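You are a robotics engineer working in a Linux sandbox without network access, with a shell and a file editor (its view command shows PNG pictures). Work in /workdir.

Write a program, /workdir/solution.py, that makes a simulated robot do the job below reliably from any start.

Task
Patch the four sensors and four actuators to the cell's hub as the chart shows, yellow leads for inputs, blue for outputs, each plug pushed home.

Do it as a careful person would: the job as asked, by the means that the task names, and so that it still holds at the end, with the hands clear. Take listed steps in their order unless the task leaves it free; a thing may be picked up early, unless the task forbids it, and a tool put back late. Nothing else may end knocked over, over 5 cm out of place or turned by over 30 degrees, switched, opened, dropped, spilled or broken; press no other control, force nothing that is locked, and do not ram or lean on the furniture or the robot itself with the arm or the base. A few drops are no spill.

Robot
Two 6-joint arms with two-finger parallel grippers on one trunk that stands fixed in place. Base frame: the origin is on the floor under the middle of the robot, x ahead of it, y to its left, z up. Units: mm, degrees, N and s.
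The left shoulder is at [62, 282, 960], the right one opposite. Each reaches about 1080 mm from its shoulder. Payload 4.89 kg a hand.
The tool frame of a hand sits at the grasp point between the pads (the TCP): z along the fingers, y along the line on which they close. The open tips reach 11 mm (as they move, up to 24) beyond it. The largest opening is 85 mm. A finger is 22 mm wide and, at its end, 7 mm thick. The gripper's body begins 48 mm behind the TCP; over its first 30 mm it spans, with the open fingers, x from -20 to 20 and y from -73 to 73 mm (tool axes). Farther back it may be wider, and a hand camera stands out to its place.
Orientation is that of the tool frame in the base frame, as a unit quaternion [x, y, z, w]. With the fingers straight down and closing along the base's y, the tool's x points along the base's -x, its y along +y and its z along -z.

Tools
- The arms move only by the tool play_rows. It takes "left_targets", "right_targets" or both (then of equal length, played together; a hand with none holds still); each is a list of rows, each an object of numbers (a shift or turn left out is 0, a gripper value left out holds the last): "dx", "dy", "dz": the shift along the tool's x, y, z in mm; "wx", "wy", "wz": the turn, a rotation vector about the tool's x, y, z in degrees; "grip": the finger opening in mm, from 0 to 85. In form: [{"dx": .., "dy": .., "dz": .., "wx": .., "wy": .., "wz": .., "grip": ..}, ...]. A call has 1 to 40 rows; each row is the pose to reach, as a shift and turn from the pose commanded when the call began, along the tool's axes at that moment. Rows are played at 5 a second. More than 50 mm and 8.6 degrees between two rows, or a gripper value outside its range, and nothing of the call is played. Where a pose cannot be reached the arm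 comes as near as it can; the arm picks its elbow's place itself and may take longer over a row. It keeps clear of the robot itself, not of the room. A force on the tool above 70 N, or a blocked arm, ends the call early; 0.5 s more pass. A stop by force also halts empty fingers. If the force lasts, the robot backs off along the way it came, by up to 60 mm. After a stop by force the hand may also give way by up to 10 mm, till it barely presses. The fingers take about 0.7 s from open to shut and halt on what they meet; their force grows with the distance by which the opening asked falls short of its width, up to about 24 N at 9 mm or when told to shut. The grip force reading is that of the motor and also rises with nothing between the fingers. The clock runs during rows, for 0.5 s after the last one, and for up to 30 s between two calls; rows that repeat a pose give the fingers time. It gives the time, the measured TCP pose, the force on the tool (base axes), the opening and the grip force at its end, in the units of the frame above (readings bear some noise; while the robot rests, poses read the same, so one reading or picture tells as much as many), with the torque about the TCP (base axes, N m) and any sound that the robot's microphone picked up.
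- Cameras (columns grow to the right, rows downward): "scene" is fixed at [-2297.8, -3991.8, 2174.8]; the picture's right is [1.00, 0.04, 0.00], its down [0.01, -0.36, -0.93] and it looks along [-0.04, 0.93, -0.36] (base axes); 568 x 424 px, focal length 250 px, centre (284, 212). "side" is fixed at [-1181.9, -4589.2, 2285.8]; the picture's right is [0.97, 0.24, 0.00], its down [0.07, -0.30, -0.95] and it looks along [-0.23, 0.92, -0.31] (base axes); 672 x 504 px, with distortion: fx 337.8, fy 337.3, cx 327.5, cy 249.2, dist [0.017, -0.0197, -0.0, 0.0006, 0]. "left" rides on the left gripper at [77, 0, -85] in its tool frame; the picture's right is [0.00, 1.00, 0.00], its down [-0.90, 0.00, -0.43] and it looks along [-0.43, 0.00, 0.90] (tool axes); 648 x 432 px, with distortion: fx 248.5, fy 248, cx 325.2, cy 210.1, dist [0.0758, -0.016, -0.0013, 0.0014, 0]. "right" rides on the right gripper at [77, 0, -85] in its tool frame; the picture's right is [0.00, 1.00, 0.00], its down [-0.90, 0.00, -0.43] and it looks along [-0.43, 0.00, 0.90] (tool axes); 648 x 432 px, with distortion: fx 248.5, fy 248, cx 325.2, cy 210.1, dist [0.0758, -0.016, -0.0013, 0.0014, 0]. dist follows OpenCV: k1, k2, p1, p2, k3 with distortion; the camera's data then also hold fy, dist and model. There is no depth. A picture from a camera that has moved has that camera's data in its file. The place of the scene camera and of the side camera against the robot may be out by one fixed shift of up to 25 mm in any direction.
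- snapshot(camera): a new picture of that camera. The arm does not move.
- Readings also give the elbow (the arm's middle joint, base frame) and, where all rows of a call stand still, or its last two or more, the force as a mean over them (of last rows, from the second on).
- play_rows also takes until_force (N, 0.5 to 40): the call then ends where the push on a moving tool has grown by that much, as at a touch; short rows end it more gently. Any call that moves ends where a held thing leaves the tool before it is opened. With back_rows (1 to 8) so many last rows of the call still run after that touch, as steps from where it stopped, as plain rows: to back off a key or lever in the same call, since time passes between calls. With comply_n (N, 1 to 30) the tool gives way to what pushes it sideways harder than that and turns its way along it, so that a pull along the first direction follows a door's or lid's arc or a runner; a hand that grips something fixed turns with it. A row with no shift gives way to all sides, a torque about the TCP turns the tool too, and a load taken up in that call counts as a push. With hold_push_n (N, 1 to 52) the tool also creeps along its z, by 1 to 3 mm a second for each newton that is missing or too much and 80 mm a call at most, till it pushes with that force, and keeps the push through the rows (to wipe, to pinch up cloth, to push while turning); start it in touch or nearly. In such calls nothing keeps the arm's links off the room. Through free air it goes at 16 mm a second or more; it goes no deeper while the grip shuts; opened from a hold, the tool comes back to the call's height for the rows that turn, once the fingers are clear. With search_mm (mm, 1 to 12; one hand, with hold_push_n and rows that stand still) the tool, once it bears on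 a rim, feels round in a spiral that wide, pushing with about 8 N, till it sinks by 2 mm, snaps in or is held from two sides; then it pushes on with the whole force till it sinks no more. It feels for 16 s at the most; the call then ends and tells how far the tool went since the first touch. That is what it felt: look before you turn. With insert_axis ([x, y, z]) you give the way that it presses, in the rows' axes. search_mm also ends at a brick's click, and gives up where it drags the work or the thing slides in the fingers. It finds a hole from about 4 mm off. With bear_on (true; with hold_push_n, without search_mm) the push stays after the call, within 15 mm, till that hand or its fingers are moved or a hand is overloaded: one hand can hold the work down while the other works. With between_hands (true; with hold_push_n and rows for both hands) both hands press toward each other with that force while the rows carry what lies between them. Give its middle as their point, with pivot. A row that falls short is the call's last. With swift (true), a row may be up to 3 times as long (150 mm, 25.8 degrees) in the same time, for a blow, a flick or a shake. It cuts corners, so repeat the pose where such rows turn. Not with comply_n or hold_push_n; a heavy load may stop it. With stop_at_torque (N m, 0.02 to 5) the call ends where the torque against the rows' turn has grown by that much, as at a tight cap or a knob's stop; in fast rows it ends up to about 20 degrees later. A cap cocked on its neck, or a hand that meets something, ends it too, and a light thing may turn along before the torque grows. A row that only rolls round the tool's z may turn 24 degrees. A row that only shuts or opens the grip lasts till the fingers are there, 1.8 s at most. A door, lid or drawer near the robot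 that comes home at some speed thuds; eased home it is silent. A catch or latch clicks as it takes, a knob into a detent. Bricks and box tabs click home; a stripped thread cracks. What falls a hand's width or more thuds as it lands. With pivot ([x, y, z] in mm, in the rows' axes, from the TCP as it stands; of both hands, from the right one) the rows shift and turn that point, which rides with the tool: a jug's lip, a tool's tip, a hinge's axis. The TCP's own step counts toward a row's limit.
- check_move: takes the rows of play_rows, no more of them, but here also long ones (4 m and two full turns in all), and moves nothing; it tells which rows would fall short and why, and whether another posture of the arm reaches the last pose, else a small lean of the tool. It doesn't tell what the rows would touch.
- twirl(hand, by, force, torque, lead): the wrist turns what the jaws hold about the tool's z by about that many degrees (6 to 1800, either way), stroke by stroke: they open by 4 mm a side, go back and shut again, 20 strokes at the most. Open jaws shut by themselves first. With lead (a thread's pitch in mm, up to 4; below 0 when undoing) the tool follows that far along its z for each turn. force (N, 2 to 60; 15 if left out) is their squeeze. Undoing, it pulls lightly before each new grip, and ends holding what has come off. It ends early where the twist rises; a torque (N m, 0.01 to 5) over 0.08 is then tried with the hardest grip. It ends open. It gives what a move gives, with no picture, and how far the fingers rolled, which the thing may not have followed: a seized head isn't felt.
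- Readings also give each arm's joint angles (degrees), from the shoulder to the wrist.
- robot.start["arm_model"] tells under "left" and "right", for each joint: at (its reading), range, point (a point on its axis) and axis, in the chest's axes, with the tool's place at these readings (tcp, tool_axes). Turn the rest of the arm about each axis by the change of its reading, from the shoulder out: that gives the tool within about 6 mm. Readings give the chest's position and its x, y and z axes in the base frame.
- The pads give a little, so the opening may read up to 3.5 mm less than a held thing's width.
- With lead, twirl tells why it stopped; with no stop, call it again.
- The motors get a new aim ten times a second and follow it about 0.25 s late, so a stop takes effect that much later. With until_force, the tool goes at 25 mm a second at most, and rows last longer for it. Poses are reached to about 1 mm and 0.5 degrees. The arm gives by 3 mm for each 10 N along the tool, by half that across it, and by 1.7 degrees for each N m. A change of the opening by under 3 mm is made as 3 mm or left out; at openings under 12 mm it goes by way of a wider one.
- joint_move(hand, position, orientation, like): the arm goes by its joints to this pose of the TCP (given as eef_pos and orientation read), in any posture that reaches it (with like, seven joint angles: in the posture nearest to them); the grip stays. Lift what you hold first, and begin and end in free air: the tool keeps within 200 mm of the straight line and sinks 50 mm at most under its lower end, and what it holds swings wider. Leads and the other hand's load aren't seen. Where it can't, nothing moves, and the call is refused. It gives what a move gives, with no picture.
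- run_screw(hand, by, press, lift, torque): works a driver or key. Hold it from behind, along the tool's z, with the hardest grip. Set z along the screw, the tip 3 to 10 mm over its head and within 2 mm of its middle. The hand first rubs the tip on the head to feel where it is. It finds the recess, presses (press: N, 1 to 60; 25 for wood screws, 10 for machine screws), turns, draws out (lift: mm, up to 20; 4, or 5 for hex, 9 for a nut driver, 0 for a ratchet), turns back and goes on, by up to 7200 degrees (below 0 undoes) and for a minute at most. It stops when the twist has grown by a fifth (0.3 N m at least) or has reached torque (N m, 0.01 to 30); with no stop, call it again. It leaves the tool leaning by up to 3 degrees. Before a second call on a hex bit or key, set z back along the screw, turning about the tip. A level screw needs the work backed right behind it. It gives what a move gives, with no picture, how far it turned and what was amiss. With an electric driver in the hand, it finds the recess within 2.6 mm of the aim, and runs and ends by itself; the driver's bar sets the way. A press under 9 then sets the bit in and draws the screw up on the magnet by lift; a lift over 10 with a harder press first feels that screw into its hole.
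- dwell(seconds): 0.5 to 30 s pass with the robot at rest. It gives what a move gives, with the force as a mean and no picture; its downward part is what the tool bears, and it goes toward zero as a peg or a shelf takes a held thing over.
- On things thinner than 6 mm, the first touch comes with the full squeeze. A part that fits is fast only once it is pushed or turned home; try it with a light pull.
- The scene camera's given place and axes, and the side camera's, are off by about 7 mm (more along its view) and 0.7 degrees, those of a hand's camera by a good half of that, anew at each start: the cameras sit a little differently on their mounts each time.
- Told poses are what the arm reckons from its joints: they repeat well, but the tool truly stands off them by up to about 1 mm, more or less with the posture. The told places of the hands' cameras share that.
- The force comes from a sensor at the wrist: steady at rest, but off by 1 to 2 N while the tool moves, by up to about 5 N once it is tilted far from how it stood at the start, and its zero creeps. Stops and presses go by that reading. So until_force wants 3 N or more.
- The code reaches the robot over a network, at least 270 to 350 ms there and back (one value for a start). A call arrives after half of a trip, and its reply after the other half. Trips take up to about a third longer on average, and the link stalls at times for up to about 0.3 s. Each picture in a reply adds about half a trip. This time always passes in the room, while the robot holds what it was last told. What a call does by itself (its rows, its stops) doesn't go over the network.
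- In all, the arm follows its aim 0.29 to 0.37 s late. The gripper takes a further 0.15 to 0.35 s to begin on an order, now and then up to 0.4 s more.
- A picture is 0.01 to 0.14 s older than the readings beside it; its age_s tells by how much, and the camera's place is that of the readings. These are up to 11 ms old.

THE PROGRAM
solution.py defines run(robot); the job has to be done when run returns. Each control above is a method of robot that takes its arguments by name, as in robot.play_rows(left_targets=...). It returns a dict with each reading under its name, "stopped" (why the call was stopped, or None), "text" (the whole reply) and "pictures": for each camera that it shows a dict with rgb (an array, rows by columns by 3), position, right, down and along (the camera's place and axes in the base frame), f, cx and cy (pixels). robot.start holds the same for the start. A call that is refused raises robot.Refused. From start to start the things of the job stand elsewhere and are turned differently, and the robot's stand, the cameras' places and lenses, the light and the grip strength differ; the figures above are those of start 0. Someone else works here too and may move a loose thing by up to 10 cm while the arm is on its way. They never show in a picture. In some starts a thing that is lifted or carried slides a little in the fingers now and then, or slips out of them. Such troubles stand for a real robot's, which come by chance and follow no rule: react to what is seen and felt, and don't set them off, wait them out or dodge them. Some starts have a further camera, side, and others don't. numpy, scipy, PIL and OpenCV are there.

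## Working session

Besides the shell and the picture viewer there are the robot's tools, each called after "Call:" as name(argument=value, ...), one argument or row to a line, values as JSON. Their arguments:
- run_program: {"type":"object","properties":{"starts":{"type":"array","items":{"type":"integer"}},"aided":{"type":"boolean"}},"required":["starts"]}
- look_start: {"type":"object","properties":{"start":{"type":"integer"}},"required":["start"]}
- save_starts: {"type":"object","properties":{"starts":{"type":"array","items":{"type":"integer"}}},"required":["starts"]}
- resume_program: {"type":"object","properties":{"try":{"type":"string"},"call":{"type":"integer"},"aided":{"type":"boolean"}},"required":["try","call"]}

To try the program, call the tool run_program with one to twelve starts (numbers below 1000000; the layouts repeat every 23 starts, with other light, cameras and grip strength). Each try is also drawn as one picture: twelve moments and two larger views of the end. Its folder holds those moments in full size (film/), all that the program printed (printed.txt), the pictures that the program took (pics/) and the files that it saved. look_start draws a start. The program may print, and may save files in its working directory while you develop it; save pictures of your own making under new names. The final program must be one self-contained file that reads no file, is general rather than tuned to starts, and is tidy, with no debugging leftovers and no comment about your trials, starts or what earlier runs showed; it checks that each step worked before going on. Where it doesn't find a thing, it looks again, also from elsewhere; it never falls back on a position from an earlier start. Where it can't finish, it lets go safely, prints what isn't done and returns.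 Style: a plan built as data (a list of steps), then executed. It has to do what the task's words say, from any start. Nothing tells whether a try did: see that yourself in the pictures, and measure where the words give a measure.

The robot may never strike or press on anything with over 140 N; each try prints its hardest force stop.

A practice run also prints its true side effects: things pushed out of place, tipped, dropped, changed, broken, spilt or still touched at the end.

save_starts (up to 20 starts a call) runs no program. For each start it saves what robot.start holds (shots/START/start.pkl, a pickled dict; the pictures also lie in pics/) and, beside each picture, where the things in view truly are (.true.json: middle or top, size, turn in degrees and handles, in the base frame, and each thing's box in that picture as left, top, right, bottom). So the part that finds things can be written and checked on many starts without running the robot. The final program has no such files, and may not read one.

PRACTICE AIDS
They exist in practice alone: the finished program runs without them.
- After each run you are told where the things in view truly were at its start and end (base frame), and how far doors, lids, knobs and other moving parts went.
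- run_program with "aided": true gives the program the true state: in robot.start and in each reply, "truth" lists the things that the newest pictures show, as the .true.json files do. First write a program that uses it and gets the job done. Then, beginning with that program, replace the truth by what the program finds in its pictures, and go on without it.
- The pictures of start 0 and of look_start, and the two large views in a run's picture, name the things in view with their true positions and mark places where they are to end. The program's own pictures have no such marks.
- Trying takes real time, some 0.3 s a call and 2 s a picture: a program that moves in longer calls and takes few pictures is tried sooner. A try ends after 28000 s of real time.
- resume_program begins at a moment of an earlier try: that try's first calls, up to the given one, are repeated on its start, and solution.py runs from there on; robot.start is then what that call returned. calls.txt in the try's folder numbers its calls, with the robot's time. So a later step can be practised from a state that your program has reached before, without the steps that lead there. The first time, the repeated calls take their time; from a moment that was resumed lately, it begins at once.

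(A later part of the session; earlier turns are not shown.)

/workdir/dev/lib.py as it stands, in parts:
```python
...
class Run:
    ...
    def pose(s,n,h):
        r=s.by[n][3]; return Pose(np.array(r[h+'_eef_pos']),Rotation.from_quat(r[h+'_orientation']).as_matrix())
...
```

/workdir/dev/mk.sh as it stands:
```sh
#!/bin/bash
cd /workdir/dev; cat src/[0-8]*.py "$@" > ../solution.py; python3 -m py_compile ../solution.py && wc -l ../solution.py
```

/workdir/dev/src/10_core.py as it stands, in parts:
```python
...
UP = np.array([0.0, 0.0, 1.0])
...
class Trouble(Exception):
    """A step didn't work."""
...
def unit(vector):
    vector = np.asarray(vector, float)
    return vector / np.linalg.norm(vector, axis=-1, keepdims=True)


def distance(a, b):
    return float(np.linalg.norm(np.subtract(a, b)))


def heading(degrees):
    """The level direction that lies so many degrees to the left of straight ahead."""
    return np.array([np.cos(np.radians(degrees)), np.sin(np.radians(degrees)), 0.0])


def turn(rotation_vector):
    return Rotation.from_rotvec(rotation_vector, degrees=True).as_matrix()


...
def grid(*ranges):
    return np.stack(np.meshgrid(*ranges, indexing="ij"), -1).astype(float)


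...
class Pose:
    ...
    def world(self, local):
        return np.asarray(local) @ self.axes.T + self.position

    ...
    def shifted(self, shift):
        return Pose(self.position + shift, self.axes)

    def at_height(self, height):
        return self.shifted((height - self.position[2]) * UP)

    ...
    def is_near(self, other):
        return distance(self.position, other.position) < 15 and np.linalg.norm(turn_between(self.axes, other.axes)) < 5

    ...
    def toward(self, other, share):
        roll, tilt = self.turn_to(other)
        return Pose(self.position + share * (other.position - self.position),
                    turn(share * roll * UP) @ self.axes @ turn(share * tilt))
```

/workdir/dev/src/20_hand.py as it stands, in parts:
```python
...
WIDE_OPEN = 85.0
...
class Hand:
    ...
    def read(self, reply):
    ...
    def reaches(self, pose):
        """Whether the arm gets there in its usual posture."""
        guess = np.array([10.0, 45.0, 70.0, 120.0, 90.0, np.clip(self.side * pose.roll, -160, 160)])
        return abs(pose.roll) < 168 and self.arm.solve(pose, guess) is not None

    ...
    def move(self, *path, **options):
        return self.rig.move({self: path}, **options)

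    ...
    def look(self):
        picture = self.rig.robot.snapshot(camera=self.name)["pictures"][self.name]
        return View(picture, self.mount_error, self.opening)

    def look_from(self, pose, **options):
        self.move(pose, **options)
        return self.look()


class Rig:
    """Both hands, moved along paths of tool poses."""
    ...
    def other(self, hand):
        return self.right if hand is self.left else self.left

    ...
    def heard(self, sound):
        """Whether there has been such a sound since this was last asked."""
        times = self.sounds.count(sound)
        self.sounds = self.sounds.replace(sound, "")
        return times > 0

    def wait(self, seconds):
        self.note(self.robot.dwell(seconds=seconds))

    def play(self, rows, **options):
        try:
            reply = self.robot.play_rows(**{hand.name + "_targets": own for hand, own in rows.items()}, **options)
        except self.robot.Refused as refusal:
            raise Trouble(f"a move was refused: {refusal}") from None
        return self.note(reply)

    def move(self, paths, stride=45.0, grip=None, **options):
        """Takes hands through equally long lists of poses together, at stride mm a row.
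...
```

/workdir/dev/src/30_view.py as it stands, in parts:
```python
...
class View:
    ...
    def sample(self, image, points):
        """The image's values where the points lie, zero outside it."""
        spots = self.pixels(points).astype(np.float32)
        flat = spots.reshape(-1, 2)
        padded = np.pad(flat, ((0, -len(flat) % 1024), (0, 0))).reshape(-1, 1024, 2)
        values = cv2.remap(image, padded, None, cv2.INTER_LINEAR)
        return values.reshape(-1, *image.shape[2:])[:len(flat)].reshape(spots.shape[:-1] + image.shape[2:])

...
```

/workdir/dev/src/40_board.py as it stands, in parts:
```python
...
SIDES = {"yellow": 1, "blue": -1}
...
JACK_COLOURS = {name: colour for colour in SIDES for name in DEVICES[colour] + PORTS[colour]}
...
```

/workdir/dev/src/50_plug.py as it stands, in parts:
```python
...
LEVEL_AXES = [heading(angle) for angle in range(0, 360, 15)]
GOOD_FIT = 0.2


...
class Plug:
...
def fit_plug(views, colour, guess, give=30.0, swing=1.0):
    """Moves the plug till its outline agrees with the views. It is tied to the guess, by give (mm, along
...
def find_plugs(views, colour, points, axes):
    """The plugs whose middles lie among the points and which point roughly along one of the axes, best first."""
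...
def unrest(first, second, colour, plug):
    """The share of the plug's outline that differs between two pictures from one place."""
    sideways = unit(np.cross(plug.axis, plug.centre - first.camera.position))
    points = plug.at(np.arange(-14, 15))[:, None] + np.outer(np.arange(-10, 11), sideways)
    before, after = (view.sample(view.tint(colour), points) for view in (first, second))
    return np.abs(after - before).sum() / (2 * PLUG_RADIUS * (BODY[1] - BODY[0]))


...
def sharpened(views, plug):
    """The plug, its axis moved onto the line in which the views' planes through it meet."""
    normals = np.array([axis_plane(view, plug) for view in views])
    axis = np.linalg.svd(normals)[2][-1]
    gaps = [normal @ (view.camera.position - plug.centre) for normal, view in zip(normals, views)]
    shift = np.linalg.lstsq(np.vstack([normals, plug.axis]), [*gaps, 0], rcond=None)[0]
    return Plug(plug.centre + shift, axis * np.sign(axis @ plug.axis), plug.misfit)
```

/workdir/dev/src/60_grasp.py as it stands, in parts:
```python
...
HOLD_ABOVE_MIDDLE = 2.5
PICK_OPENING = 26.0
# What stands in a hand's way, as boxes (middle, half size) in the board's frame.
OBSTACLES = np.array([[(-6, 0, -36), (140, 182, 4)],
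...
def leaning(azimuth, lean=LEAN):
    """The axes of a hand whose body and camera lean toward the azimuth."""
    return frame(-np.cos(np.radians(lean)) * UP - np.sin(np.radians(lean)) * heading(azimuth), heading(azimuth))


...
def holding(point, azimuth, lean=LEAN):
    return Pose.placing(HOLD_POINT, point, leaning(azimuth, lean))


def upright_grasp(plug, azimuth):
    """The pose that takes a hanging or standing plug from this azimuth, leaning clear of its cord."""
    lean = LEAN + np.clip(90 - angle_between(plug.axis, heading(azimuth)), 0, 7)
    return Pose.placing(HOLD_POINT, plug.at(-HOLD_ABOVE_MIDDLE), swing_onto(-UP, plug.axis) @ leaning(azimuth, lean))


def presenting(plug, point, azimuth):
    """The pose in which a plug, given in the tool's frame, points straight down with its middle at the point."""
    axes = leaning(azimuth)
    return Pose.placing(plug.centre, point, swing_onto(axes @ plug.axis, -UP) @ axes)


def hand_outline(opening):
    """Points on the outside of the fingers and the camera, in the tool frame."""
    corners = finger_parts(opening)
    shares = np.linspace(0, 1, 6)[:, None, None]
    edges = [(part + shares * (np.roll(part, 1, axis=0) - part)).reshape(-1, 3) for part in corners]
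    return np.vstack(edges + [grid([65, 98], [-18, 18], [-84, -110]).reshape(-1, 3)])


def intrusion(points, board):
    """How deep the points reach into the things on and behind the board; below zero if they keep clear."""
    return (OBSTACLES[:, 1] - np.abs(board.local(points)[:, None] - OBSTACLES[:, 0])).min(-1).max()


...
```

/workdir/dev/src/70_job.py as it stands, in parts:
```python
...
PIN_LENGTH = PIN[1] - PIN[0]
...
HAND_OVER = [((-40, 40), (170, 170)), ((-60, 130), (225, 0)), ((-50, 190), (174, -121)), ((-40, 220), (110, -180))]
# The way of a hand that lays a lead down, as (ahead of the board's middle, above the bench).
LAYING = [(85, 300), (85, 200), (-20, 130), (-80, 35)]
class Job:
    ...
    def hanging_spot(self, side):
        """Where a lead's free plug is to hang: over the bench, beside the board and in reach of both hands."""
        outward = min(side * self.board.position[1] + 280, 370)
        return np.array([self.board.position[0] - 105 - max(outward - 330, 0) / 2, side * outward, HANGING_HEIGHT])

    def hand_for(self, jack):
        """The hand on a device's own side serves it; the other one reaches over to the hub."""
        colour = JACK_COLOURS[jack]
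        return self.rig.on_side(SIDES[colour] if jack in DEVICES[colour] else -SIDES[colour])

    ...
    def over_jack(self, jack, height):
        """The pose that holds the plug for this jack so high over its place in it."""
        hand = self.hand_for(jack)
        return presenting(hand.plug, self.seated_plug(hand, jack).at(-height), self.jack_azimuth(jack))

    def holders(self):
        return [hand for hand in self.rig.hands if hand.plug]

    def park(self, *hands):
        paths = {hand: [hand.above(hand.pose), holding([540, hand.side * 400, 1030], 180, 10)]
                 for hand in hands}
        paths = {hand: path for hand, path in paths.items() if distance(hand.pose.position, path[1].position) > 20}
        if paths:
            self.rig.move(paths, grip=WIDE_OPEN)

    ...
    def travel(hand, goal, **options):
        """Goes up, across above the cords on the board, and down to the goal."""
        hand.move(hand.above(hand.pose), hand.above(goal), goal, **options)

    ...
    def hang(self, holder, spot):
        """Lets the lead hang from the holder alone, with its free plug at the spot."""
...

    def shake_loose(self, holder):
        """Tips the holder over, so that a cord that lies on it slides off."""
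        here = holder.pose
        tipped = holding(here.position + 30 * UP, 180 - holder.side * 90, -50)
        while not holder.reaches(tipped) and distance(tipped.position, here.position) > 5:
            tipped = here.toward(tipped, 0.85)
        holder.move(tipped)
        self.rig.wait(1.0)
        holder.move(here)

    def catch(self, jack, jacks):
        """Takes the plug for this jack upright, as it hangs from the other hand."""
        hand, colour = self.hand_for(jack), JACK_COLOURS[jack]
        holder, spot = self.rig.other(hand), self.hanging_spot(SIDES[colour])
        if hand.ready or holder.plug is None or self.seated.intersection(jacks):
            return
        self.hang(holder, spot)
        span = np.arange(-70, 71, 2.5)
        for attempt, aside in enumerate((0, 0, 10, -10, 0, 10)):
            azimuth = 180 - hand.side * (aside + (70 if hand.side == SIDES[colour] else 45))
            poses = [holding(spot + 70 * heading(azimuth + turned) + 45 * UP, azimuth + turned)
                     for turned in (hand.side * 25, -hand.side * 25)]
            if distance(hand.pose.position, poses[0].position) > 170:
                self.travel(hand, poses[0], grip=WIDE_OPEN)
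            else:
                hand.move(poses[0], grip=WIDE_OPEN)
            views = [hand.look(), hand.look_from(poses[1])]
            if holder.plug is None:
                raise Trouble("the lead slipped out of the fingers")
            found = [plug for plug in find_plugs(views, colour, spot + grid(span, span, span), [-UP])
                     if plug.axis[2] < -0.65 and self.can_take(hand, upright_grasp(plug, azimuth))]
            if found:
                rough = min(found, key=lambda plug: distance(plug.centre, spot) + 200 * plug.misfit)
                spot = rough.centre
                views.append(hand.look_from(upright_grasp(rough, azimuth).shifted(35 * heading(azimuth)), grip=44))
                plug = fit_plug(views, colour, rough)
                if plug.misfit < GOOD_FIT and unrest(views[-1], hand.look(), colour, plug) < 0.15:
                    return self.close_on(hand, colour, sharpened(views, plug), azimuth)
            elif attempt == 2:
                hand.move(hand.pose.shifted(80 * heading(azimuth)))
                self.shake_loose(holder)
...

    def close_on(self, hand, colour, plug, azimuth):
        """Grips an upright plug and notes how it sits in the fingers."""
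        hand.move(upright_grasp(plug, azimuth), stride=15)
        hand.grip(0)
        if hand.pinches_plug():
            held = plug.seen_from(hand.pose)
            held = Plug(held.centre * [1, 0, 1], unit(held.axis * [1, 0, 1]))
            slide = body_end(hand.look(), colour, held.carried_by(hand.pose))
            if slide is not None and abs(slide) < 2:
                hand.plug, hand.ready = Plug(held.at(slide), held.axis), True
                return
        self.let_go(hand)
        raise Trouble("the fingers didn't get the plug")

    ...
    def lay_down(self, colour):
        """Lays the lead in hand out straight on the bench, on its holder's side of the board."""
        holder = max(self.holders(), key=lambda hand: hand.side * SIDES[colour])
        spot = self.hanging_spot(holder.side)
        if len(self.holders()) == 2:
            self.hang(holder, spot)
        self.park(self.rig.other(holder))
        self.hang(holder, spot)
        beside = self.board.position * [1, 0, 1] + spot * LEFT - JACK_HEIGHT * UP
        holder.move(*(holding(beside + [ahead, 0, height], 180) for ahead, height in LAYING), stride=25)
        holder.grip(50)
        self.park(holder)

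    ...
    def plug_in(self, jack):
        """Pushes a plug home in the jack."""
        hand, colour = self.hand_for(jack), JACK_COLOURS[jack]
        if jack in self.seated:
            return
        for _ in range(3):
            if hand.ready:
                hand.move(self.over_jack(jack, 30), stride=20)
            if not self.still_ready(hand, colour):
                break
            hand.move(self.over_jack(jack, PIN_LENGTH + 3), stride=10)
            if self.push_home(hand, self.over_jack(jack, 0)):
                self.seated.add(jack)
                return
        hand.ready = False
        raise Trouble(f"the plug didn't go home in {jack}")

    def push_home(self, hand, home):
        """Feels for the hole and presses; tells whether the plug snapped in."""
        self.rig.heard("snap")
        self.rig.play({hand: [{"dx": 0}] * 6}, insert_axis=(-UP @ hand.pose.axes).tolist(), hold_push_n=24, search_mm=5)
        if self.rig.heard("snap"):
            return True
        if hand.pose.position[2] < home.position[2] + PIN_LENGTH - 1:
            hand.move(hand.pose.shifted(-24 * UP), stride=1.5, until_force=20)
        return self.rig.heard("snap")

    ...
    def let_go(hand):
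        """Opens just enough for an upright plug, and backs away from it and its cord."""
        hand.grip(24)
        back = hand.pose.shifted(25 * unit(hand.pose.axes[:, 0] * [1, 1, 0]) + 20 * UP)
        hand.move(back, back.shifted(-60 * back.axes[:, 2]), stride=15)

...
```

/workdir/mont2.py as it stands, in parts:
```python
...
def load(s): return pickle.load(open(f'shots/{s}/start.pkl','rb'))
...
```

View /workdir/view/v.png

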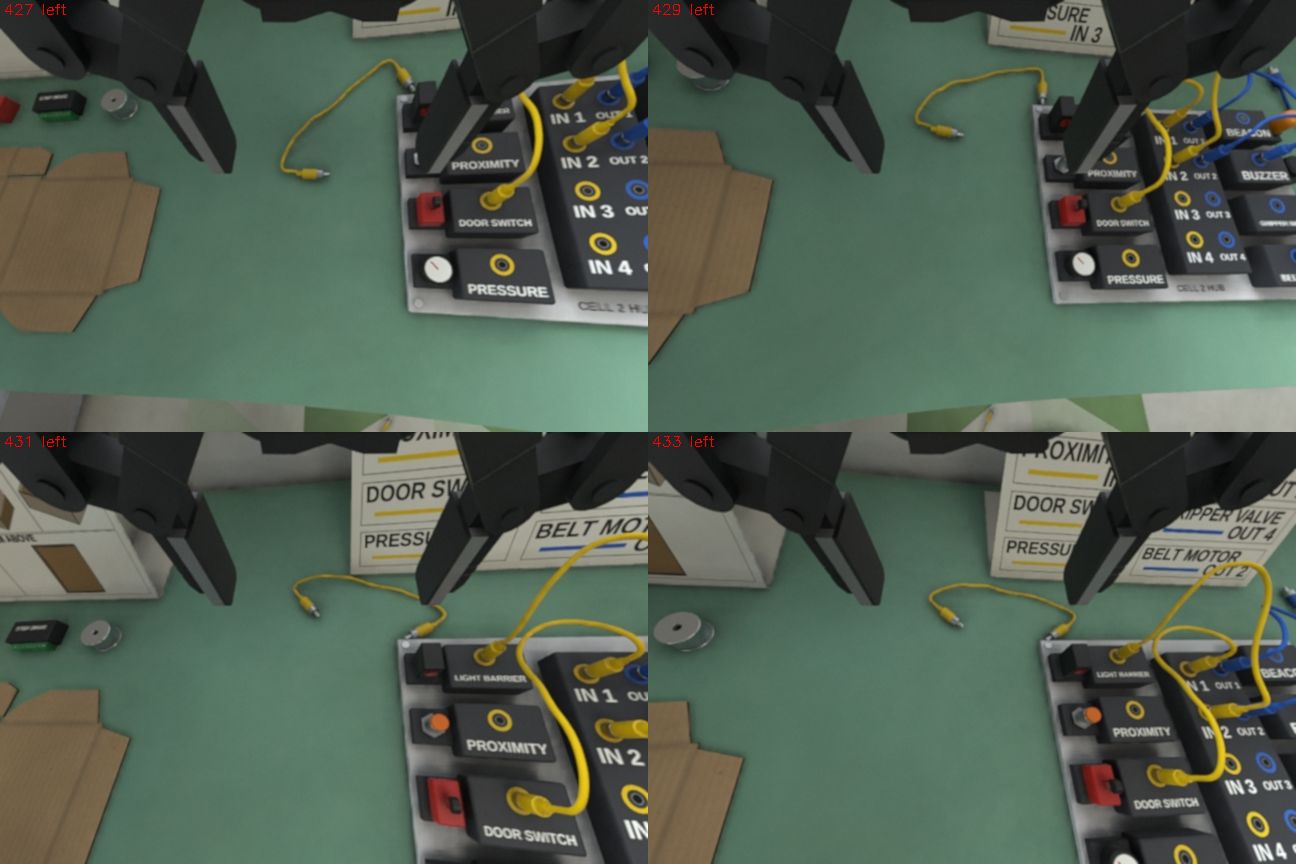

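```bash
cd /workdir/dev; python3 - <<'E'
p='src/30_view.py'; s=open(p).read()
s=s.replace("np.pad(flat, ((0, -len(flat) % 1024), (0, 0)))","np.pad(flat, ((0, 1024 - len(flat) % 1024), (0, 0)))")
open(p,'w').write(s)

p='src/10_core.py'; s=open(p).read()
s=s.replace('''    def at_height(self, height):''','''    def swung(self, degrees, point):
        """The pose turned about the vertical through the point."""
        return Pose(point + turn(degrees * UP) @ (self.position - point), turn(degrees * UP) @ self.axes)

    def at_height(self, height):''')
open(p,'w').write(s)

p='src/50_plug.py'; s=open(p).read()
s=s.replace("GOOD_FIT = 0.2\n","HANGING_AXES = [-UP] + [unit(1.3 * heading(angle) - UP) for angle in range(0, 360, 45)]\nGOOD_FIT = 0.2\n")
open(p,'w').write(s)

p='src/60_grasp.py'; s=open(p).read()
s=s.replace("PICK_OPENING = 26.0\n","PICK_OPENING, CATCH_OPENING = 26.0, 44.0\n")
s=s.replace('''def presenting(''','''def backed(grasp, gap):
    """An upright grasp drawn back from the plug, square to its axis."""
    return grasp.shifted(gap * grasp.axes @ leaning(0)[0])


def presenting(''')
s+='''

def catching_azimuth(hand, plug, azimuth):
    """The azimuth nearest to this one from which the hand can take a hanging plug, or None.

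    A bent cord tilts the plug, and the hand with it: the hand has to stay beside the cord and on its own side."""
    for aside in sorted(range(-60, 61, 15), key=abs):
        grasp = upright_grasp(plug, azimuth + aside)
        sideward, _, downward = -UP @ grasp.axes
        if (downward > 0.2 and sideward > 0.6 * downward and hand.side * grasp.axes[1, 2] < 0.1
                and intrusion(grasp.world(hand_outline(CATCH_OPENING)), hand.board) < -10
                and hand.reaches(grasp) and hand.reaches(backed(grasp, 70))):
            return azimuth + aside
    return None
'''
open(p,'w').write(s)

p='src/70_job.py'; s=open(p).read()
a=s.index("    def shake_loose(self, holder):"); b=s.index("    def close_on(self")
s=s[:a]+'''    def shake_loose(self, holder):
        """Tips the holder over, so that a cord that lies on it slides off."""
        here = holder.pose
        tipped = holding(here.position + 30 * UP, 180 - holder.side * 90, -50)
        while not holder.reaches(tipped) and distance(tipped.position, here.position) > 5:
            tipped = here.toward(tipped, 0.85)
        holder.move(tipped)
        self.rig.wait(1.0)
        holder.move(here)

    def catch(self, jack, jacks):
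        """Takes the plug for this jack upright, as it hangs from the other hand."""
        hand, colour = self.hand_for(jack), JACK_COLOURS[jack]
        holder, spot = self.rig.other(hand), self.hanging_spot(SIDES[colour])
        if hand.ready or holder.plug is None or self.seated.intersection(jacks):
            return
        self.hang(holder, spot)
        hung, seen = holder.pose, False
        for attempt, (aside, swing) in enumerate(CATCH_TRIES):
            azimuth = 180 - hand.side * (aside + (70 if hand.side == SIDES[colour] else 45))
            first, second = (holding(spot + 70 * heading(azimuth + turned) + 45 * UP, azimuth + turned)
                             for turned in (hand.side * 25, -hand.side * 25))
            if attempt == 3 and not seen:
                self.park(hand)
                self.shake_loose(holder)
            if distance(hand.pose.position, first.position) > 200:
                self.travel(hand, first, grip=WIDE_OPEN)
            else:
                hand.move(backed(hand.pose, 35), first, grip=WIDE_OPEN)
            swung = hung.swung(holder.side * swing, spot)
            if not holder.pose.is_near(swung) and holder.reaches(swung):
                holder.move(swung, stride=3)
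            if attempt:
                self.rig.wait(1.5)
            views = [hand.look(), hand.look_from(second)]
            if holder.plug is None:
                raise Trouble("the lead slipped out of the fingers")
            span = np.arange(-70, 71, 2.5)
            found = find_plugs(views, colour, spot + grid(span, span, span), HANGING_AXES)
            if found:
                seen = True
                plug = min(found, key=lambda plug: distance(plug.centre, spot) + 200 * plug.misfit)
                if self.take_hanging(hand, colour, plug, views, azimuth):
                    return
        self.lay_down(colour)
        raise Trouble("no plug hung still where it could be taken")

    def take_hanging(self, hand, colour, plug, views, azimuth):
        """Looks at the plug from close by and grips it if it hangs still; tells whether it did."""
        azimuth = catching_azimuth(hand, plug, azimuth)
        if azimuth is None:
            return False
        grasp = upright_grasp(plug, azimuth)
        hand.move(backed(grasp, 65), backed(grasp, 35), stride=25, grip=CATCH_OPENING)
        views = [*views, hand.look()]
        plug = fit_plug(views, colour, plug)
        if plug.misfit > GOOD_FIT or unrest(views[-1], hand.look(), colour, plug) > 0.15:
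            return False
        self.close_on(hand, colour, sharpened(views, plug), azimuth)
        return True

'''+s[b:]
s=s.replace('''        back = hand.pose.shifted(25 * unit(hand.pose.axes[:, 0] * [1, 1, 0]) + 20 * UP)
''','''        back = backed(hand.pose, 25).shifted(20 * UP)
''')
s=s.replace('''# The way of a hand that lays''','''# Each try at a hanging plug turns the view and swings the holder by so many degrees.
CATCH_TRIES = [(0, 0), (0, 0), (10, 0), (-10, 45), (0, 45), (10, -35), (0, -35), (-10, 0)]
# The way of a hand that lays''')
s=s.replace('''            hand.move(self.over_jack(jack, PIN_LENGTH + 3), stride=10)
            if self.push_home(hand, self.over_jack(jack, 0)):
''','''            if self.push_home(hand, self.over_jack(jack, 0)):
''')
s=s.replace('''        self.rig.heard("snap")
        self.rig.play(''','''        hand.move(home.shifted((PIN_LENGTH + 3) * UP), stride=10)
        self.rig.heard("snap")
        self.rig.play(''')
s=s.replace('''        holder = max(self.holders(), key=lambda hand: hand.side * SIDES[colour])
''','''        holder = max(self.rig.hands, key=lambda hand: (hand.plug is not None, hand.side * SIDES[colour]))
''')
open(p,'w').write(s)
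E
cat > a14.py <<'E'
from lib import *
import pickle
class FR: pass
r=FR(); r.start=pickle.load(open(sorted(glob.glob('/workdir/shots/*/start.pkl'))[0],'rb')); rig=Rig(r)
R=Run('013_start8'); span=np.arange(-70,71,2.5); spot=np.array([720.9,289.7,850])
for h in rig.hands: h.board=R.boards[h.name]
print(leaning(0)[0])
t=time.time(); ps=find_plugs(R.views(389,391),'yellow',spot+grid(span,span,span),HANGING_AXES); print(ps,time.time()-t, catching_azimuth(rig.right,ps[0],225))
for h,az in ((rig.right,225),(rig.left,110)):
  for th in (8,15,30,50,65,80):
    print(h.name,th,[catching_azimuth(h,Plug(spot,np.sin(np.radians(th))*heading(f)-np.cos(np.radians(th))*UP),az) for f in range(0,360,30)])
# normal hanging plugs with the wider set of axes
R=Run('012_start5'); import re
log=open(R.dir+'/dev.log').read()
for m in re.finditer(r'\[(\d+) \d+\] hang \(\w+,\[ *(\S+) +(\S+) +(\S+?) *\]\)\n\[(\d+) \d+\] +find_plugs (.*)',log):
    n=int(m[5]); sp=np.array([float(m[i]) for i in (2,3,4)]); c='yellow' if sp[1]>0 else 'blue'
    ps=find_plugs(R.views(n-2,n),c,sp+grid(span,span,span),HANGING_AXES); print(m[6][:50],'|',[(p.centre,p.axis,round(p.misfit,2)) for p in ps][:2])
E
python3 a14.py
```

```text
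[ 0.82  0.   -0.57]
[Plug(centre=array([749.44, 291.04, 862.81]), axis=array([-0.72,  0.28, -0.63]), misfit=0.10201715138651438)] 0.24842548370361328 240
right 8 [225, 225, 225, 225, 225, 225, 225, 225, 225, 225, 225, 225]
right 15 [225, 225, 225, 225, 225, 225, 225, 255, 195, 225, 225, 225]
right 30 [225, 225, 225, 225, 225, 225, 255, None, None, None, 225, 225]
right 50 [225, 255, 195, 225, 225, 240, None, None, None, None, None, 225]
right 65 [255, None, 165, 195, 210, None, None, None, None, None, None, 225]
right 80 [None, None, None, None, None, None, None, None, None, None, None, None]
left 8 [110, 110, 110, 110, 110, 110, 110, 110, 110, 110, 110, 110]
left 15 [110, 110, 110, 140, 65, 95, 110, 110, 110, 110, 110, 110]
left 30 [110, 110, 140, None, None, 65, 95, 110, 110, 110, 110, 110]
left 50 [110, 125, None, None, None, None, 95, 110, 110, 140, 170, 95]
left 65 [95, 125, None, None, None, None, None, 110, 140, 170, None, None]
left 80 [None, None, None, None, None, None, None, None, None, None, None, None]
(P[719.2 191.9 851.4][  -2.    5. -100.]m0.12) | [(array([719.24, 191.87, 851.42]), array([-0.02,  0.05, -1.  ]), 0.11)]
(P[710.  189.9 848.8][   1.    9. -100.]m0.14) | [(array([709.96, 189.94, 848.77]), array([ 0.01,  0.09, -1.  ]), 0.14)]
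(P[ 700.3 -378.4  851.5][   1.   -1. -100.]m0.09) | [(array([ 700.27, -378.43,  851.5 ]), array([ 0.01, -0.01, -1.  ]), 0.09)]
(P[ 692.7 -369.8  848.3][   2.   -7. -100.]m0.12) | [(array([ 692.7 , -369.84,  848.3 ]), array([ 0.02, -0.07, -1.  ]), 0.12)]
(P[722.4 194.1 852.9][   5.    5. -100.]m0.10) | [(array([722.4 , 194.11, 852.88]), array([ 0.05,  0.05, -1.  ]), 0.1)]
(P[715.9 189.2 847.3][  -1.    4. -100.]m0.13) | [(array([715.95, 189.27, 847.37]), array([-0.01,  0.05, -1.  ]), 0.13)]
() | []
(P[ 692.  -366.9  847.3][  -1.   -2. -100.]m0.13) | [(array([ 691.99, -366.91,  847.37]), array([-0.01, -0.02, -1.  ]), 0.13)]
(P[719.9 193.4 851.7][   3.    3. -100.]m0.10) | [(array([719.86, 193.38, 851.74]), array([ 0.03,  0.03, -1.  ]), 0.1)]
(P[712.8 189.4 847.2][  0.  13. -99.]m0.14) | [(array([712.81, 189.38, 847.18]), array([ 0.  ,  0.13, -0.99]), 0.14)]
(P[ 703.8 -374.3  847.3][   6.   -4. -100.]m0.09) | [(array([ 703.78, -374.34,  847.32]), array([ 0.06, -0.04, -1.  ]), 0.09)]
(P[ 695.5 -368.1  846.4][  1. -14. -99.]m0.12) | [(array([ 695.54, -368.12,  846.43]), array([ 0.  , -0.14, -0.99]), 0.12)]
(P[717.7 190.6 854.3][   4.    0. -100.]m0.10) | [(array([717.68, 190.6 , 854.25]), array([ 0.04,  0.01, -1.  ]), 0.1)]
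(P[715.7 189.6 848.1][  -2.    3. -100.]m0.13) | [(array([715.67, 189.6 , 848.1 ]), array([-0.02,  0.03, -1.  ]), 0.13)]
(P[ 700.2 -368.6  858.9][  -2.    0. -100.]m0.09) | [(array([ 700.23, -368.66,  858.83]), array([-0.02, -0.  , -1.  ]), 0.09)]
(P[ 691.1 -368.4  849.2][  -7.    5. -100.]m0.14) | [(array([ 691.05, -368.38,  849.16]), array([-0.07,  0.05, -1.  ]), 0.14)]
```

```bash
cd /workdir/dev; sed -i 's/(-10, 45), (0, 45), (10, -35), (0, -35)/(-10, 55), (0, 55), (10, -55), (0, -55)/' src/70_job.py; ./mk.sh devlog.py; cat > sum.sh <<'E'
#!/bin/bash
for d in /workdir/runs/$1_start*; do echo "== $(basename $d) catches $(grep -c close_on $d/dev.log) looks $(grep -c unrest $d/dev.log) pushes $(grep -c ' push_home (' $d/dev.log)"; grep -E "TASK.*False|FAULT [a-z_]+$|left the tool|out of reach|heard: (thud|crack|pop)|shake|lay_down|Error|until_force" $d/dev.log | sed -E 's/== TASK (.*) False [^:]*: /\1 FAIL /' | cut -c1-${2:-180}; done
E
chmod +x sum.sh
```

```text
1377 ../solution.py
```

Call:
run_program(
  starts=[10,11,12,13,14,15,16,17],
)

```text
start 10: the program ran to its end; ended at 945 s after 453 calls; force stops 0; side effects: none; picture: runs/014_start10/film.png
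truly, at the start (base frame, mm): yellow lead middle [874.0, 189.0, 743.0]; yellow plug middle [717.0, 189.0, 746.0], turned -90.0 degrees; yellow plug middle [1030.0, 191.0, 746.0], turned -90.0 degrees; yellow lead middle [784.0, 216.0, 743.0]; yellow plug middle [627.0, 226.0, 746.0], turned -93.0 degrees; yellow plug middle [940.0, 209.0, 746.0], turned -93.0 degrees; yellow lead middle [849.0, 260.0, 743.0]; yellow plug middle [693.0, 275.0, 746.0], turned -95.0 degrees; yellow plug middle [1005.0, 247.0, 746.0], turned -95.0 degrees; yellow lead middle [818.0, 319.0, 743.0]; yellow plug middle [664.0, 348.0, 746.0], turned -100.0 degrees; yellow plug middle [972.0, 293.0, 746.0], turned -100.0 degrees; blue lead middle [812.0, -257.0, 743.0]; blue plug middle [655.0, -246.0, 746.0], turned -94.0 degrees; blue plug middle [968.0, -270.0, 746.0], turned -94.0 degrees; blue lead middle [884.0, -320.0, 744.0]
truly, at the end (base frame, mm): yellow lead middle [883.0, 37.0, 819.0]; yellow plug middle [794.0, 64.0, 791.0], turned 165.0 degrees; yellow plug middle [906.0, -20.0, 791.0], turned 146.0 degrees; yellow lead middle [914.0, 24.0, 865.0]; yellow plug middle [923.0, 64.0, 791.0], turned 173.0 degrees; yellow plug middle [854.0, -20.0, 791.0], turned 152.0 degrees; yellow lead middle [824.0, 18.0, 863.0]; yellow plug middle [858.0, 64.0, 792.0], turned 172.0 degrees; yellow plug middle [749.0, -21.0, 791.0], turned 154.0 degrees; yellow lead middle [800.0, 39.0, 839.0]; yellow plug middle [729.0, 64.0, 791.0], turned 165.0 degrees; yellow plug middle [802.0, -20.0, 791.0], turned 149.0 degrees; blue lead middle [819.0, -117.0, 812.0]; blue plug middle [729.0, -144.0, 791.0], turned 12.0 degrees; blue plug middle [853.0, -60.0, 792.0], turned 28.0 degrees;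 blue lead middle [804.0, -101.0, 862.0]
All eight leads are patched.
seated 16 t 945.3 troubles 0

start 11: the program ran to its end; ended at 991 s after 488 calls; force stops 0; side effects: none; picture: runs/014_start11/film.png
truly, at the start (base frame, mm): yellow lead middle [910.0, 279.0, 746.0]; yellow plug middle [754.0, 273.0, 746.0], turned -90.0 degrees; yellow plug middle [1066.0, 295.0, 746.0], turned -87.0 degrees; yellow lead middle [880.0, 284.0, 743.0]; yellow plug middle [727.0, 315.0, 746.0], turned -99.0 degrees; yellow plug middle [1034.0, 256.0, 746.0], turned -97.0 degrees; yellow lead middle [824.0, 353.0, 743.0]; yellow plug middle [668.0, 364.0, 746.0], turned -94.0 degrees; yellow plug middle [981.0, 343.0, 746.0], turned -94.0 degrees; yellow lead middle [842.0, 451.0, 743.0]; yellow plug middle [688.0, 478.0, 746.0], turned -99.0 degrees; yellow plug middle [997.0, 426.0, 746.0], turned -99.0 degrees; blue lead middle [809.0, -174.0, 743.0]; blue plug middle [652.0, -171.0, 746.0], turned -91.0 degrees; blue plug middle [965.0, -179.0, 746.0], turned -92.0 degrees; blue lead middle [878.0, -233.0, 743.0]
truly, at the end (base frame, mm): yellow lead middle [831.0, 112.0, 859.0]; yellow plug middle [750.0, 80.0, 791.0], turned -167.0 degrees; yellow plug middle [859.0, 164.0, 791.0], turned 132.0 degrees; yellow lead middle [877.0, 136.0, 808.0]; yellow plug middle [794.0, 164.0, 791.0], turned 172.0 degrees; yellow plug middle [906.0, 80.0, 791.0], turned 156.0 degrees; yellow lead middle [803.0, 143.0, 834.0]; yellow plug middle [729.0, 164.0, 791.0], turned 172.0 degrees; yellow plug middle [802.0, 80.0, 791.0], turned 153.0 degrees; yellow lead middle [916.0, 114.0, 860.0]; yellow plug middle [923.0, 164.0, 791.0], turned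 164.0 degrees; yellow plug middle [854.0, 80.0, 791.0], turned 149.0 degrees; blue lead middle [820.0, -17.0, 811.0]; blue plug middle [729.0, -44.0, 791.0], turned 24.0 degrees; blue plug middle [854.0, 40.0, 791.0], turned 28.0 degrees; blue lead middle [881.0, 8.0, 859.0]
All eight leads are patched.
seated 16 t 991.2 troubles 4

start 12: the program ran to its end; ended at 920 s after 459 calls; force stops 0; side effects: none; picture: runs/014_start12/film.png
truly, at the start (base frame, mm): yellow lead middle [785.0, 134.0, 743.0]; yellow plug middle [629.0, 125.0, 746.0], turned -86.0 degrees; yellow plug middle [941.0, 145.0, 746.0], turned -86.0 degrees; yellow lead middle [798.0, 176.0, 743.0]; yellow plug middle [641.0, 170.0, 746.0], turned -87.0 degrees; yellow plug middle [954.0, 184.0, 746.0], turned -87.0 degrees; yellow lead middle [875.0, 206.0, 743.0]; yellow plug middle [719.0, 200.0, 746.0], turned -87.0 degrees; yellow plug middle [1032.0, 215.0, 746.0], turned -87.0 degrees; yellow lead middle [805.0, 269.0, 743.0]; yellow plug middle [648.0, 266.0, 746.0], turned -89.0 degrees; yellow plug middle [962.0, 273.0, 746.0], turned -89.0 degrees; blue lead middle [789.0, -300.0, 743.0]; blue plug middle [634.0, -277.0, 746.0], turned -99.0 degrees; blue plug middle [945.0, -321.0, 746.0], turned -97.0 degrees; blue lead middle [810.0, -360.0, 744.0]
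truly, at the end (base frame, mm): yellow lead middle [826.0, -36.0, 859.0]; yellow plug middle [859.0, 14.0, 791.0], turned 157.0 degrees; yellow plug middle [750.0, -70.0, 791.0], turned 147.0 degrees; yellow lead middle [872.0, 8.0, 826.0]; yellow plug middle [794.0, 15.0, 792.0], turned 176.0 degrees; yellow plug middle [906.0, -70.0, 792.0], turned 153.0 degrees; yellow lead middle [913.0, -26.0, 865.0]; yellow plug middle [923.0, 14.0, 791.0], turned 173.0 degrees; yellow plug middle [853.0, -71.0, 792.0], turned 152.0 degrees; yellow lead middle [800.0, -12.0, 838.0]; yellow plug middle [729.0, 14.0, 791.0], turned 166.0 degrees; yellow plug middle [802.0, -71.0, 791.0], turned 151.0 degrees; blue lead middle [924.0, -161.0, 811.0]; blue plug middle [859.0, -194.0, 791.0], turned -14.0 degrees; blue plug middle [906.0, -110.0, 791.0], turned 47.0 degrees; blue lead middle [820.0, -171.0, 830.0]
truly, parts that move: brown spares box lid turns from 90 (shut) to 0 (open) degrees: 0 at the start, 0 to 0 on the way, 0 at the end; brown spares box lid flap turns from 90 (shut) to 0 (open) degrees: 0 at the start, 0 to 0 on the way, 0 at the end; brown spares box left lid wing turns from 90 (shut) to 0 (open) degrees: 0 at the start, 0 to 0 on the way, 0 at the end; brown spares box right lid wing turns from 90 (shut) to 0 (open) degrees: 0 at the start, 0 to 0 on the way, 0 at the end; brown spares box back wall turns from 90 (shut) to 0 (open) degrees: -0 at the start, -0 to -0 on the way, -0 at the end; brown spares box right back ear turns from 90 (shut) to 0 (open) degrees: 0 at the start, 0 to 0 on the way, 0 at the end; brown spares box left back ear turns from 90 (shut) to 0 (open) degrees: 0 at the start, 0 to 0 on the way, 0 at the end
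All eight leads are patched.
seated 16 t 920.2 troubles 0

start 13: the program ran to its end; ended at 914 s after 445 calls; force stops 0; side effects: none; picture: runs/014_start13/film.png
truly, at the start (base frame, mm): yellow lead middle [897.0, 259.0, 746.0]; yellow plug middle [756.0, 322.0, 750.0], turned -118.0 degrees; yellow plug middle [1050.0, 246.0, 746.0], turned -83.0 degrees; yellow lead middle [779.0, 389.0, 746.0]; yellow plug middle [733.0, 245.0, 746.0], turned -38.0 degrees; yellow plug middle [760.0, 540.0, 749.0], turned 18.0 degrees; yellow lead middle [802.0, 315.0, 743.0]; yellow plug middle [646.0, 324.0, 746.0], turned -93.0 degrees; yellow plug middle [959.0, 303.0, 746.0], turned -94.0 degrees; yellow lead middle [781.0, 395.0, 743.0]; yellow plug middle [624.0, 392.0, 746.0], turned -89.0 degrees; yellow plug middle [938.0, 400.0, 746.0], turned -89.0 degrees; blue lead middle [782.0, -199.0, 743.0]; blue plug middle [625.0, -199.0, 746.0], turned -90.0 degrees; blue plug middle [939.0, -201.0, 746.0], turned -90.0 degrees; blue lead middle [785.0, -258.0, 743.0]
truly, at the end (base frame, mm): yellow lead middle [823.0, 74.0, 862.0]; yellow plug middle [858.0, 114.0, 791.0], turned 48.0 degrees; yellow plug middle [750.0, 30.0, 791.0], turned -81.0 degrees; yellow lead middle [801.0, 87.0, 837.0]; yellow plug middle [728.0, 115.0, 792.0], turned 41.0 degrees; yellow plug middle [802.0, 30.0, 791.0], turned -97.0 degrees; yellow lead middle [878.0, 86.0, 811.0]; yellow plug middle [793.0, 114.0, 791.0], turned 168.0 degrees; yellow plug middle [905.0, 30.0, 791.0], turned 157.0 degrees; yellow lead middle [916.0, 63.0, 861.0]; yellow plug middle [924.0, 114.0, 791.0], turned 167.0 degrees; yellow plug middle [853.0, 29.0,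 791.0], turned 146.0 degrees; blue lead middle [926.0, -62.0, 819.0]; blue plug middle [859.0, -95.0, 792.0], turned 8.0 degrees; blue plug middle [905.0, -10.0, 792.0], turned 28.0 degrees; blue lead middle [818.0, -70.0, 833.0]
All eight leads are patched.
seated 16 t 914.0 troubles 0

start 14: the program ran to its end; ended at 884 s after 441 calls; force stops 0; side effects: none; picture: runs/014_start14/film.png
truly, at the start (base frame, mm): yellow lead middle [795.0, 182.0, 743.0]; yellow plug middle [639.0, 170.0, 746.0], turned -85.0 degrees; yellow plug middle [951.0, 196.0, 746.0], turned -85.0 degrees; yellow lead middle [805.0, 223.0, 743.0]; yellow plug middle [649.0, 212.0, 746.0], turned -85.0 degrees; yellow plug middle [961.0, 237.0, 746.0], turned -85.0 degrees; yellow lead middle [810.0, 268.0, 743.0]; yellow plug middle [653.0, 269.0, 746.0], turned -90.0 degrees; yellow plug middle [967.0, 269.0, 746.0], turned -90.0 degrees; yellow lead middle [783.0, 356.0, 743.0]; yellow plug middle [629.0, 384.0, 746.0], turned -100.0 degrees; yellow plug middle [938.0, 330.0, 746.0], turned -100.0 degrees; blue lead middle [825.0, -260.0, 743.0]; blue plug middle [668.0, -252.0, 746.0], turned -93.0 degrees; blue plug middle [981.0, -271.0, 746.0], turned -93.0 degrees; blue lead middle [886.0, -310.0, 743.0]
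truly, at the end (base frame, mm): yellow lead middle [799.0, 38.0, 839.0]; yellow plug middle [728.0, 65.0, 792.0], turned 167.0 degrees; yellow plug middle [802.0, -20.0, 791.0], turned 140.0 degrees; yellow lead middle [911.0, 25.0, 866.0]; yellow plug middle [923.0, 64.0, 791.0], turned 176.0 degrees; yellow plug middle [853.0, -21.0, 792.0], turned 151.0 degrees; yellow lead middle [877.0, 36.0, 809.0]; yellow plug middle [793.0, 64.0, 791.0], turned 172.0 degrees; yellow plug middle [906.0, -20.0, 791.0], turned 154.0 degrees; yellow lead middle [824.0, 11.0, 860.0]; yellow plug middle [858.0, 64.0, 791.0], turned 163.0 degrees; yellow plug middle [749.0, -20.0, 791.0], turned 148.0 degrees; blue lead middle [801.0, -105.0, 863.0]; blue plug middle [793.0, -145.0, 791.0], turned 9.0 degrees; blue plug middle [750.0, -60.0, 791.0], turned 27.0 degrees; blue lead middle [918.0, -114.0, 843.0]
truly, parts that move: brown spares box lid turns from 90 (shut) to 0 (open) degrees: 0 at the start, 0 to 0 on the way, 0 at the end; brown spares box lid flap turns from 90 (shut) to 0 (open) degrees: 0 at the start, 0 to 0 on the way, 0 at the end; brown spares box left lid wing turns from 90 (shut) to 0 (open) degrees: 0 at the start, 0 to 0 on the way, 0 at the end; brown spares box right lid wing turns from 90 (shut) to 0 (open) degrees: 0 at the start, 0 to 0 on the way, 0 at the end; brown spares box back wall turns from 90 (shut) to 0 (open) degrees: -0 at the start, -0 to -0 on the way, -0 at the end; brown spares box right back ear turns from 90 (shut) to 0 (open) degrees: 0 at the start, 0 to 0 on the way, 0 at the end; brown spares box left back ear turns from 90 (shut) to 0 (open) degrees: 0 at the start, 0 to 0 on the way, 0 at the end
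All eight leads are patched.
seated 16 t 884.2 troubles 0

start 15: the program ran to its end; ended at 1072 s after 535 calls; force stops 0; side effects: none; picture: runs/014_start15/film.png
truly, at the start (base frame, mm): yellow lead middle [828.0, 241.0, 743.0]; yellow plug middle [671.0, 236.0, 746.0], turned -88.0 degrees; yellow plug middle [984.0, 247.0, 746.0], turned -88.0 degrees; yellow lead middle [804.0, 277.0, 743.0]; yellow plug middle [647.0, 274.0, 746.0], turned -89.0 degrees; yellow plug middle [961.0, 281.0, 746.0], turned -89.0 degrees; yellow lead middle [837.0, 313.0, 743.0]; yellow plug middle [680.0, 316.0, 746.0], turned -91.0 degrees; yellow plug middle [994.0, 312.0, 746.0], turned -91.0 degrees; yellow lead middle [850.0, 345.0, 743.0]; yellow plug middle [693.0, 348.0, 746.0], turned -90.0 degrees; yellow plug middle [1007.0, 345.0, 746.0], turned -91.0 degrees; blue lead middle [801.0, -211.0, 743.0]; blue plug middle [645.0, -197.0, 746.0], turned -95.0 degrees; blue plug middle [957.0, -227.0, 746.0], turned -96.0 degrees; blue lead middle [810.0, -259.0, 743.0]
truly, at the end (base frame, mm): yellow lead middle [915.0, 64.0, 861.0]; yellow plug middle [923.0, 114.0, 791.0], turned 162.0 degrees; yellow plug middle [854.0, 30.0, 791.0], turned 139.0 degrees; yellow lead middle [876.0, 86.0, 809.0]; yellow plug middle [793.0, 114.0, 791.0], turned 173.0 degrees; yellow plug middle [905.0, 29.0, 792.0], turned 151.0 degrees; yellow lead middle [824.0, 70.0, 862.0]; yellow plug middle [858.0, 114.0, 791.0], turned 179.0 degrees; yellow plug middle [749.0, 29.0, 792.0], turned 152.0 degrees; yellow lead middle [801.0, 87.0, 837.0]; yellow plug middle [729.0, 114.0, 791.0], turned 164.0 degrees; yellow plug middle [802.0, 30.0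, 791.0], turned 149.0 degrees; blue lead middle [921.0, -72.0, 844.0]; blue plug middle [858.0, -95.0, 791.0], turned 9.0 degrees; blue plug middle [906.0, -10.0, 791.0], turned 27.0 degrees; blue lead middle [801.0, -54.0, 859.0]
truly, parts that move: brown spares box lid turns from 90 (shut) to 0 (open) degrees: 0 at the start, 0 to 0 on the way, 0 at the end; brown spares box lid flap turns from 90 (shut) to 0 (open) degrees: 0 at the start, 0 to 0 on the way, 0 at the end; brown spares box right lid wing turns from 90 (shut) to 0 (open) degrees: 0 at the start, 0 to 0 on the way, 0 at the end; brown spares box left lid wing turns from 90 (shut) to 0 (open) degrees: 0 at the start, 0 to 0 on the way, 0 at the end; brown spares box back wall turns from 90 (shut) to 0 (open) degrees: -0 at the start, -0 to -0 on the way, -0 at the end; brown spares box right back ear turns from 90 (shut) to 0 (open) degrees: 0 at the start, 0 to 0 on the way, 0 at the end; brown spares box left back ear turns from 90 (shut) to 0 (open) degrees: 0 at the start, 0 to 0 on the way, 0 at the end
Not done: no plug is home in BEACON, OUT 3.
seated 14 t 1071.7 troubles 13

start 16: the program ran to its end; ended at 891 s after 441 calls; force stops 0; side effects: none; picture: runs/014_start16/film.png
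truly, at the start (base frame, mm): yellow lead middle [811.0, 291.0, 743.0]; yellow plug middle [654.0, 289.0, 746.0], turned -89.0 degrees; yellow plug middle [968.0, 295.0, 746.0], turned -89.0 degrees; yellow lead middle [790.0, 330.0, 743.0]; yellow plug middle [633.0, 325.0, 746.0], turned -88.0 degrees; yellow plug middle [946.0, 337.0, 746.0], turned -88.0 degrees; yellow lead middle [824.0, 369.0, 743.0]; yellow plug middle [667.0, 366.0, 746.0], turned -88.0 degrees; yellow plug middle [980.0, 374.0, 746.0], turned -89.0 degrees; yellow lead middle [897.0, 424.0, 743.0]; yellow plug middle [744.0, 456.0, 746.0], turned -101.0 degrees; yellow plug middle [1051.0, 395.0, 746.0], turned -101.0 degrees; blue lead middle [878.0, -168.0, 743.0]; blue plug middle [722.0, -154.0, 746.0], turned -95.0 degrees; blue plug middle [1034.0, -184.0, 746.0], turned -95.0 degrees; blue lead middle [809.0, -213.0, 743.0]
truly, at the end (base frame, mm): yellow lead middle [881.0, 138.0, 828.0]; yellow plug middle [794.0, 164.0, 791.0], turned 163.0 degrees; yellow plug middle [906.0, 80.0, 791.0], turned 145.0 degrees; yellow lead middle [916.0, 123.0, 863.0]; yellow plug middle [923.0, 164.0, 791.0], turned 173.0 degrees; yellow plug middle [854.0, 80.0, 791.0], turned 152.0 degrees; yellow lead middle [825.0, 121.0, 863.0]; yellow plug middle [858.0, 164.0, 791.0], turned 172.0 degrees; yellow plug middle [750.0, 80.0, 791.0], turned 149.0 degrees; yellow lead middle [800.0, 136.0, 844.0]; yellow plug middle [729.0, 164.0, 791.0], turned 159.0 degrees; yellow plug middle [802.0, 80.0, 791.0], turned 151.0 degrees; blue lead middle [803.0, -4.0, 863.0]; blue plug middle [793.0, -44.0, 791.0], turned -2.0 degrees; blue plug middle [750.0, 40.0, 791.0], turned 38.0 degrees;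 blue lead middle [882.0, 5.0, 859.0]
truly, parts that move: brown spares box lid turns from 90 (shut) to 0 (open) degrees: 0 at the start, 0 to 0 on the way, 0 at the end; brown spares box lid flap turns from 90 (shut) to 0 (open) degrees: 0 at the start, 0 to 0 on the way, 0 at the end; brown spares box right lid wing turns from 90 (shut) to 0 (open) degrees: 0 at the start, 0 to 0 on the way, 0 at the end; brown spares box left lid wing turns from 90 (shut) to 0 (open) degrees: 0 at the start, 0 to 0 on the way, 0 at the end; brown spares box back wall turns from 90 (shut) to 0 (open) degrees: -0 at the start, -0 to -0 on the way, -0 at the end; brown spares box right back ear turns from 90 (shut) to 0 (open) degrees: 0 at the start, 0 to 0 on the way, 0 at the end; brown spares box left back ear turns from 90 (shut) to 0 (open) degrees: 0 at the start, 0 to 0 on the way, 0 at the end
All eight leads are patched.
seated 16 t 890.9 troubles 0

start 17: the program ran to its end; ended at 947 s after 458 calls; force stops 0; side effects: none; picture: runs/014_start17/film.png
truly, at the start (base frame, mm): yellow lead middle [823.0, 320.0, 743.0]; yellow plug middle [666.0, 322.0, 746.0], turned -91.0 degrees; yellow plug middle [980.0, 319.0, 746.0], turned -91.0 degrees; yellow lead middle [813.0, 368.0, 743.0]; yellow plug middle [657.0, 380.0, 746.0], turned -94.0 degrees; yellow plug middle [969.0, 359.0, 746.0], turned -94.0 degrees; yellow lead middle [885.0, 435.0, 744.0]; yellow plug middle [739.0, 493.0, 747.0], turned -111.0 degrees; yellow plug middle [1032.0, 381.0, 746.0], turned -110.0 degrees; yellow lead middle [798.0, 458.0, 743.0]; yellow plug middle [643.0, 436.0, 746.0], turned -85.0 degrees; yellow plug middle [952.0, 487.0, 746.0], turned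 -82.0 degrees; blue lead middle [829.0, -117.0, 743.0]; blue plug middle [672.0, -116.0, 746.0], turned -91.0 degrees; blue plug middle [986.0, -121.0, 746.0], turned -91.0 degrees; blue lead middle [797.0, -160.0, 743.0]
truly, at the end (base frame, mm): yellow lead middle [826.0, 164.0, 860.0]; yellow plug middle [858.0, 214.0, 791.0], turned 161.0 degrees; yellow plug middle [750.0, 130.0, 791.0], turned 146.0 degrees; yellow lead middle [877.0, 186.0, 808.0]; yellow plug middle [794.0, 214.0, 791.0], turned 172.0 degrees; yellow plug middle [906.0, 130.0, 791.0], turned 149.0 degrees; yellow lead middle [804.0, 193.0, 833.0]; yellow plug middle [729.0, 214.0, 791.0], turned -119.0 degrees; yellow plug middle [801.0, 130.0, 792.0], turned 82.0 degrees; yellow lead middle [918.0, 166.0, 859.0]; yellow plug middle [923.0, 214.0, 791.0], turned 163.0 degrees; yellow plug middle [854.0, 130.0, 791.0], turned 151.0 degrees; blue lead middle [801.0, 40.0, 863.0]; blue plug middle [793.0, 6.0, 791.0], turned 28.0 degrees; blue plug middle [750.0, 90.0, 791.0], turned 30.0 degrees; blue lead middle [819.0, 28.0, 833.0]
truly, parts that move: brown spares box lid flap turns from 90 (shut) to 0 (open) degrees: 0 at the start, 0 to 0 on the way, 0 at the end; brown spares box right lid wing turns from 90 (shut) to 0 (open) degrees: 0 at the start, 0 to 0 on the way, 0 at the end
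All eight leads are patched.
seated 16 t 946.4 troubles 0
```

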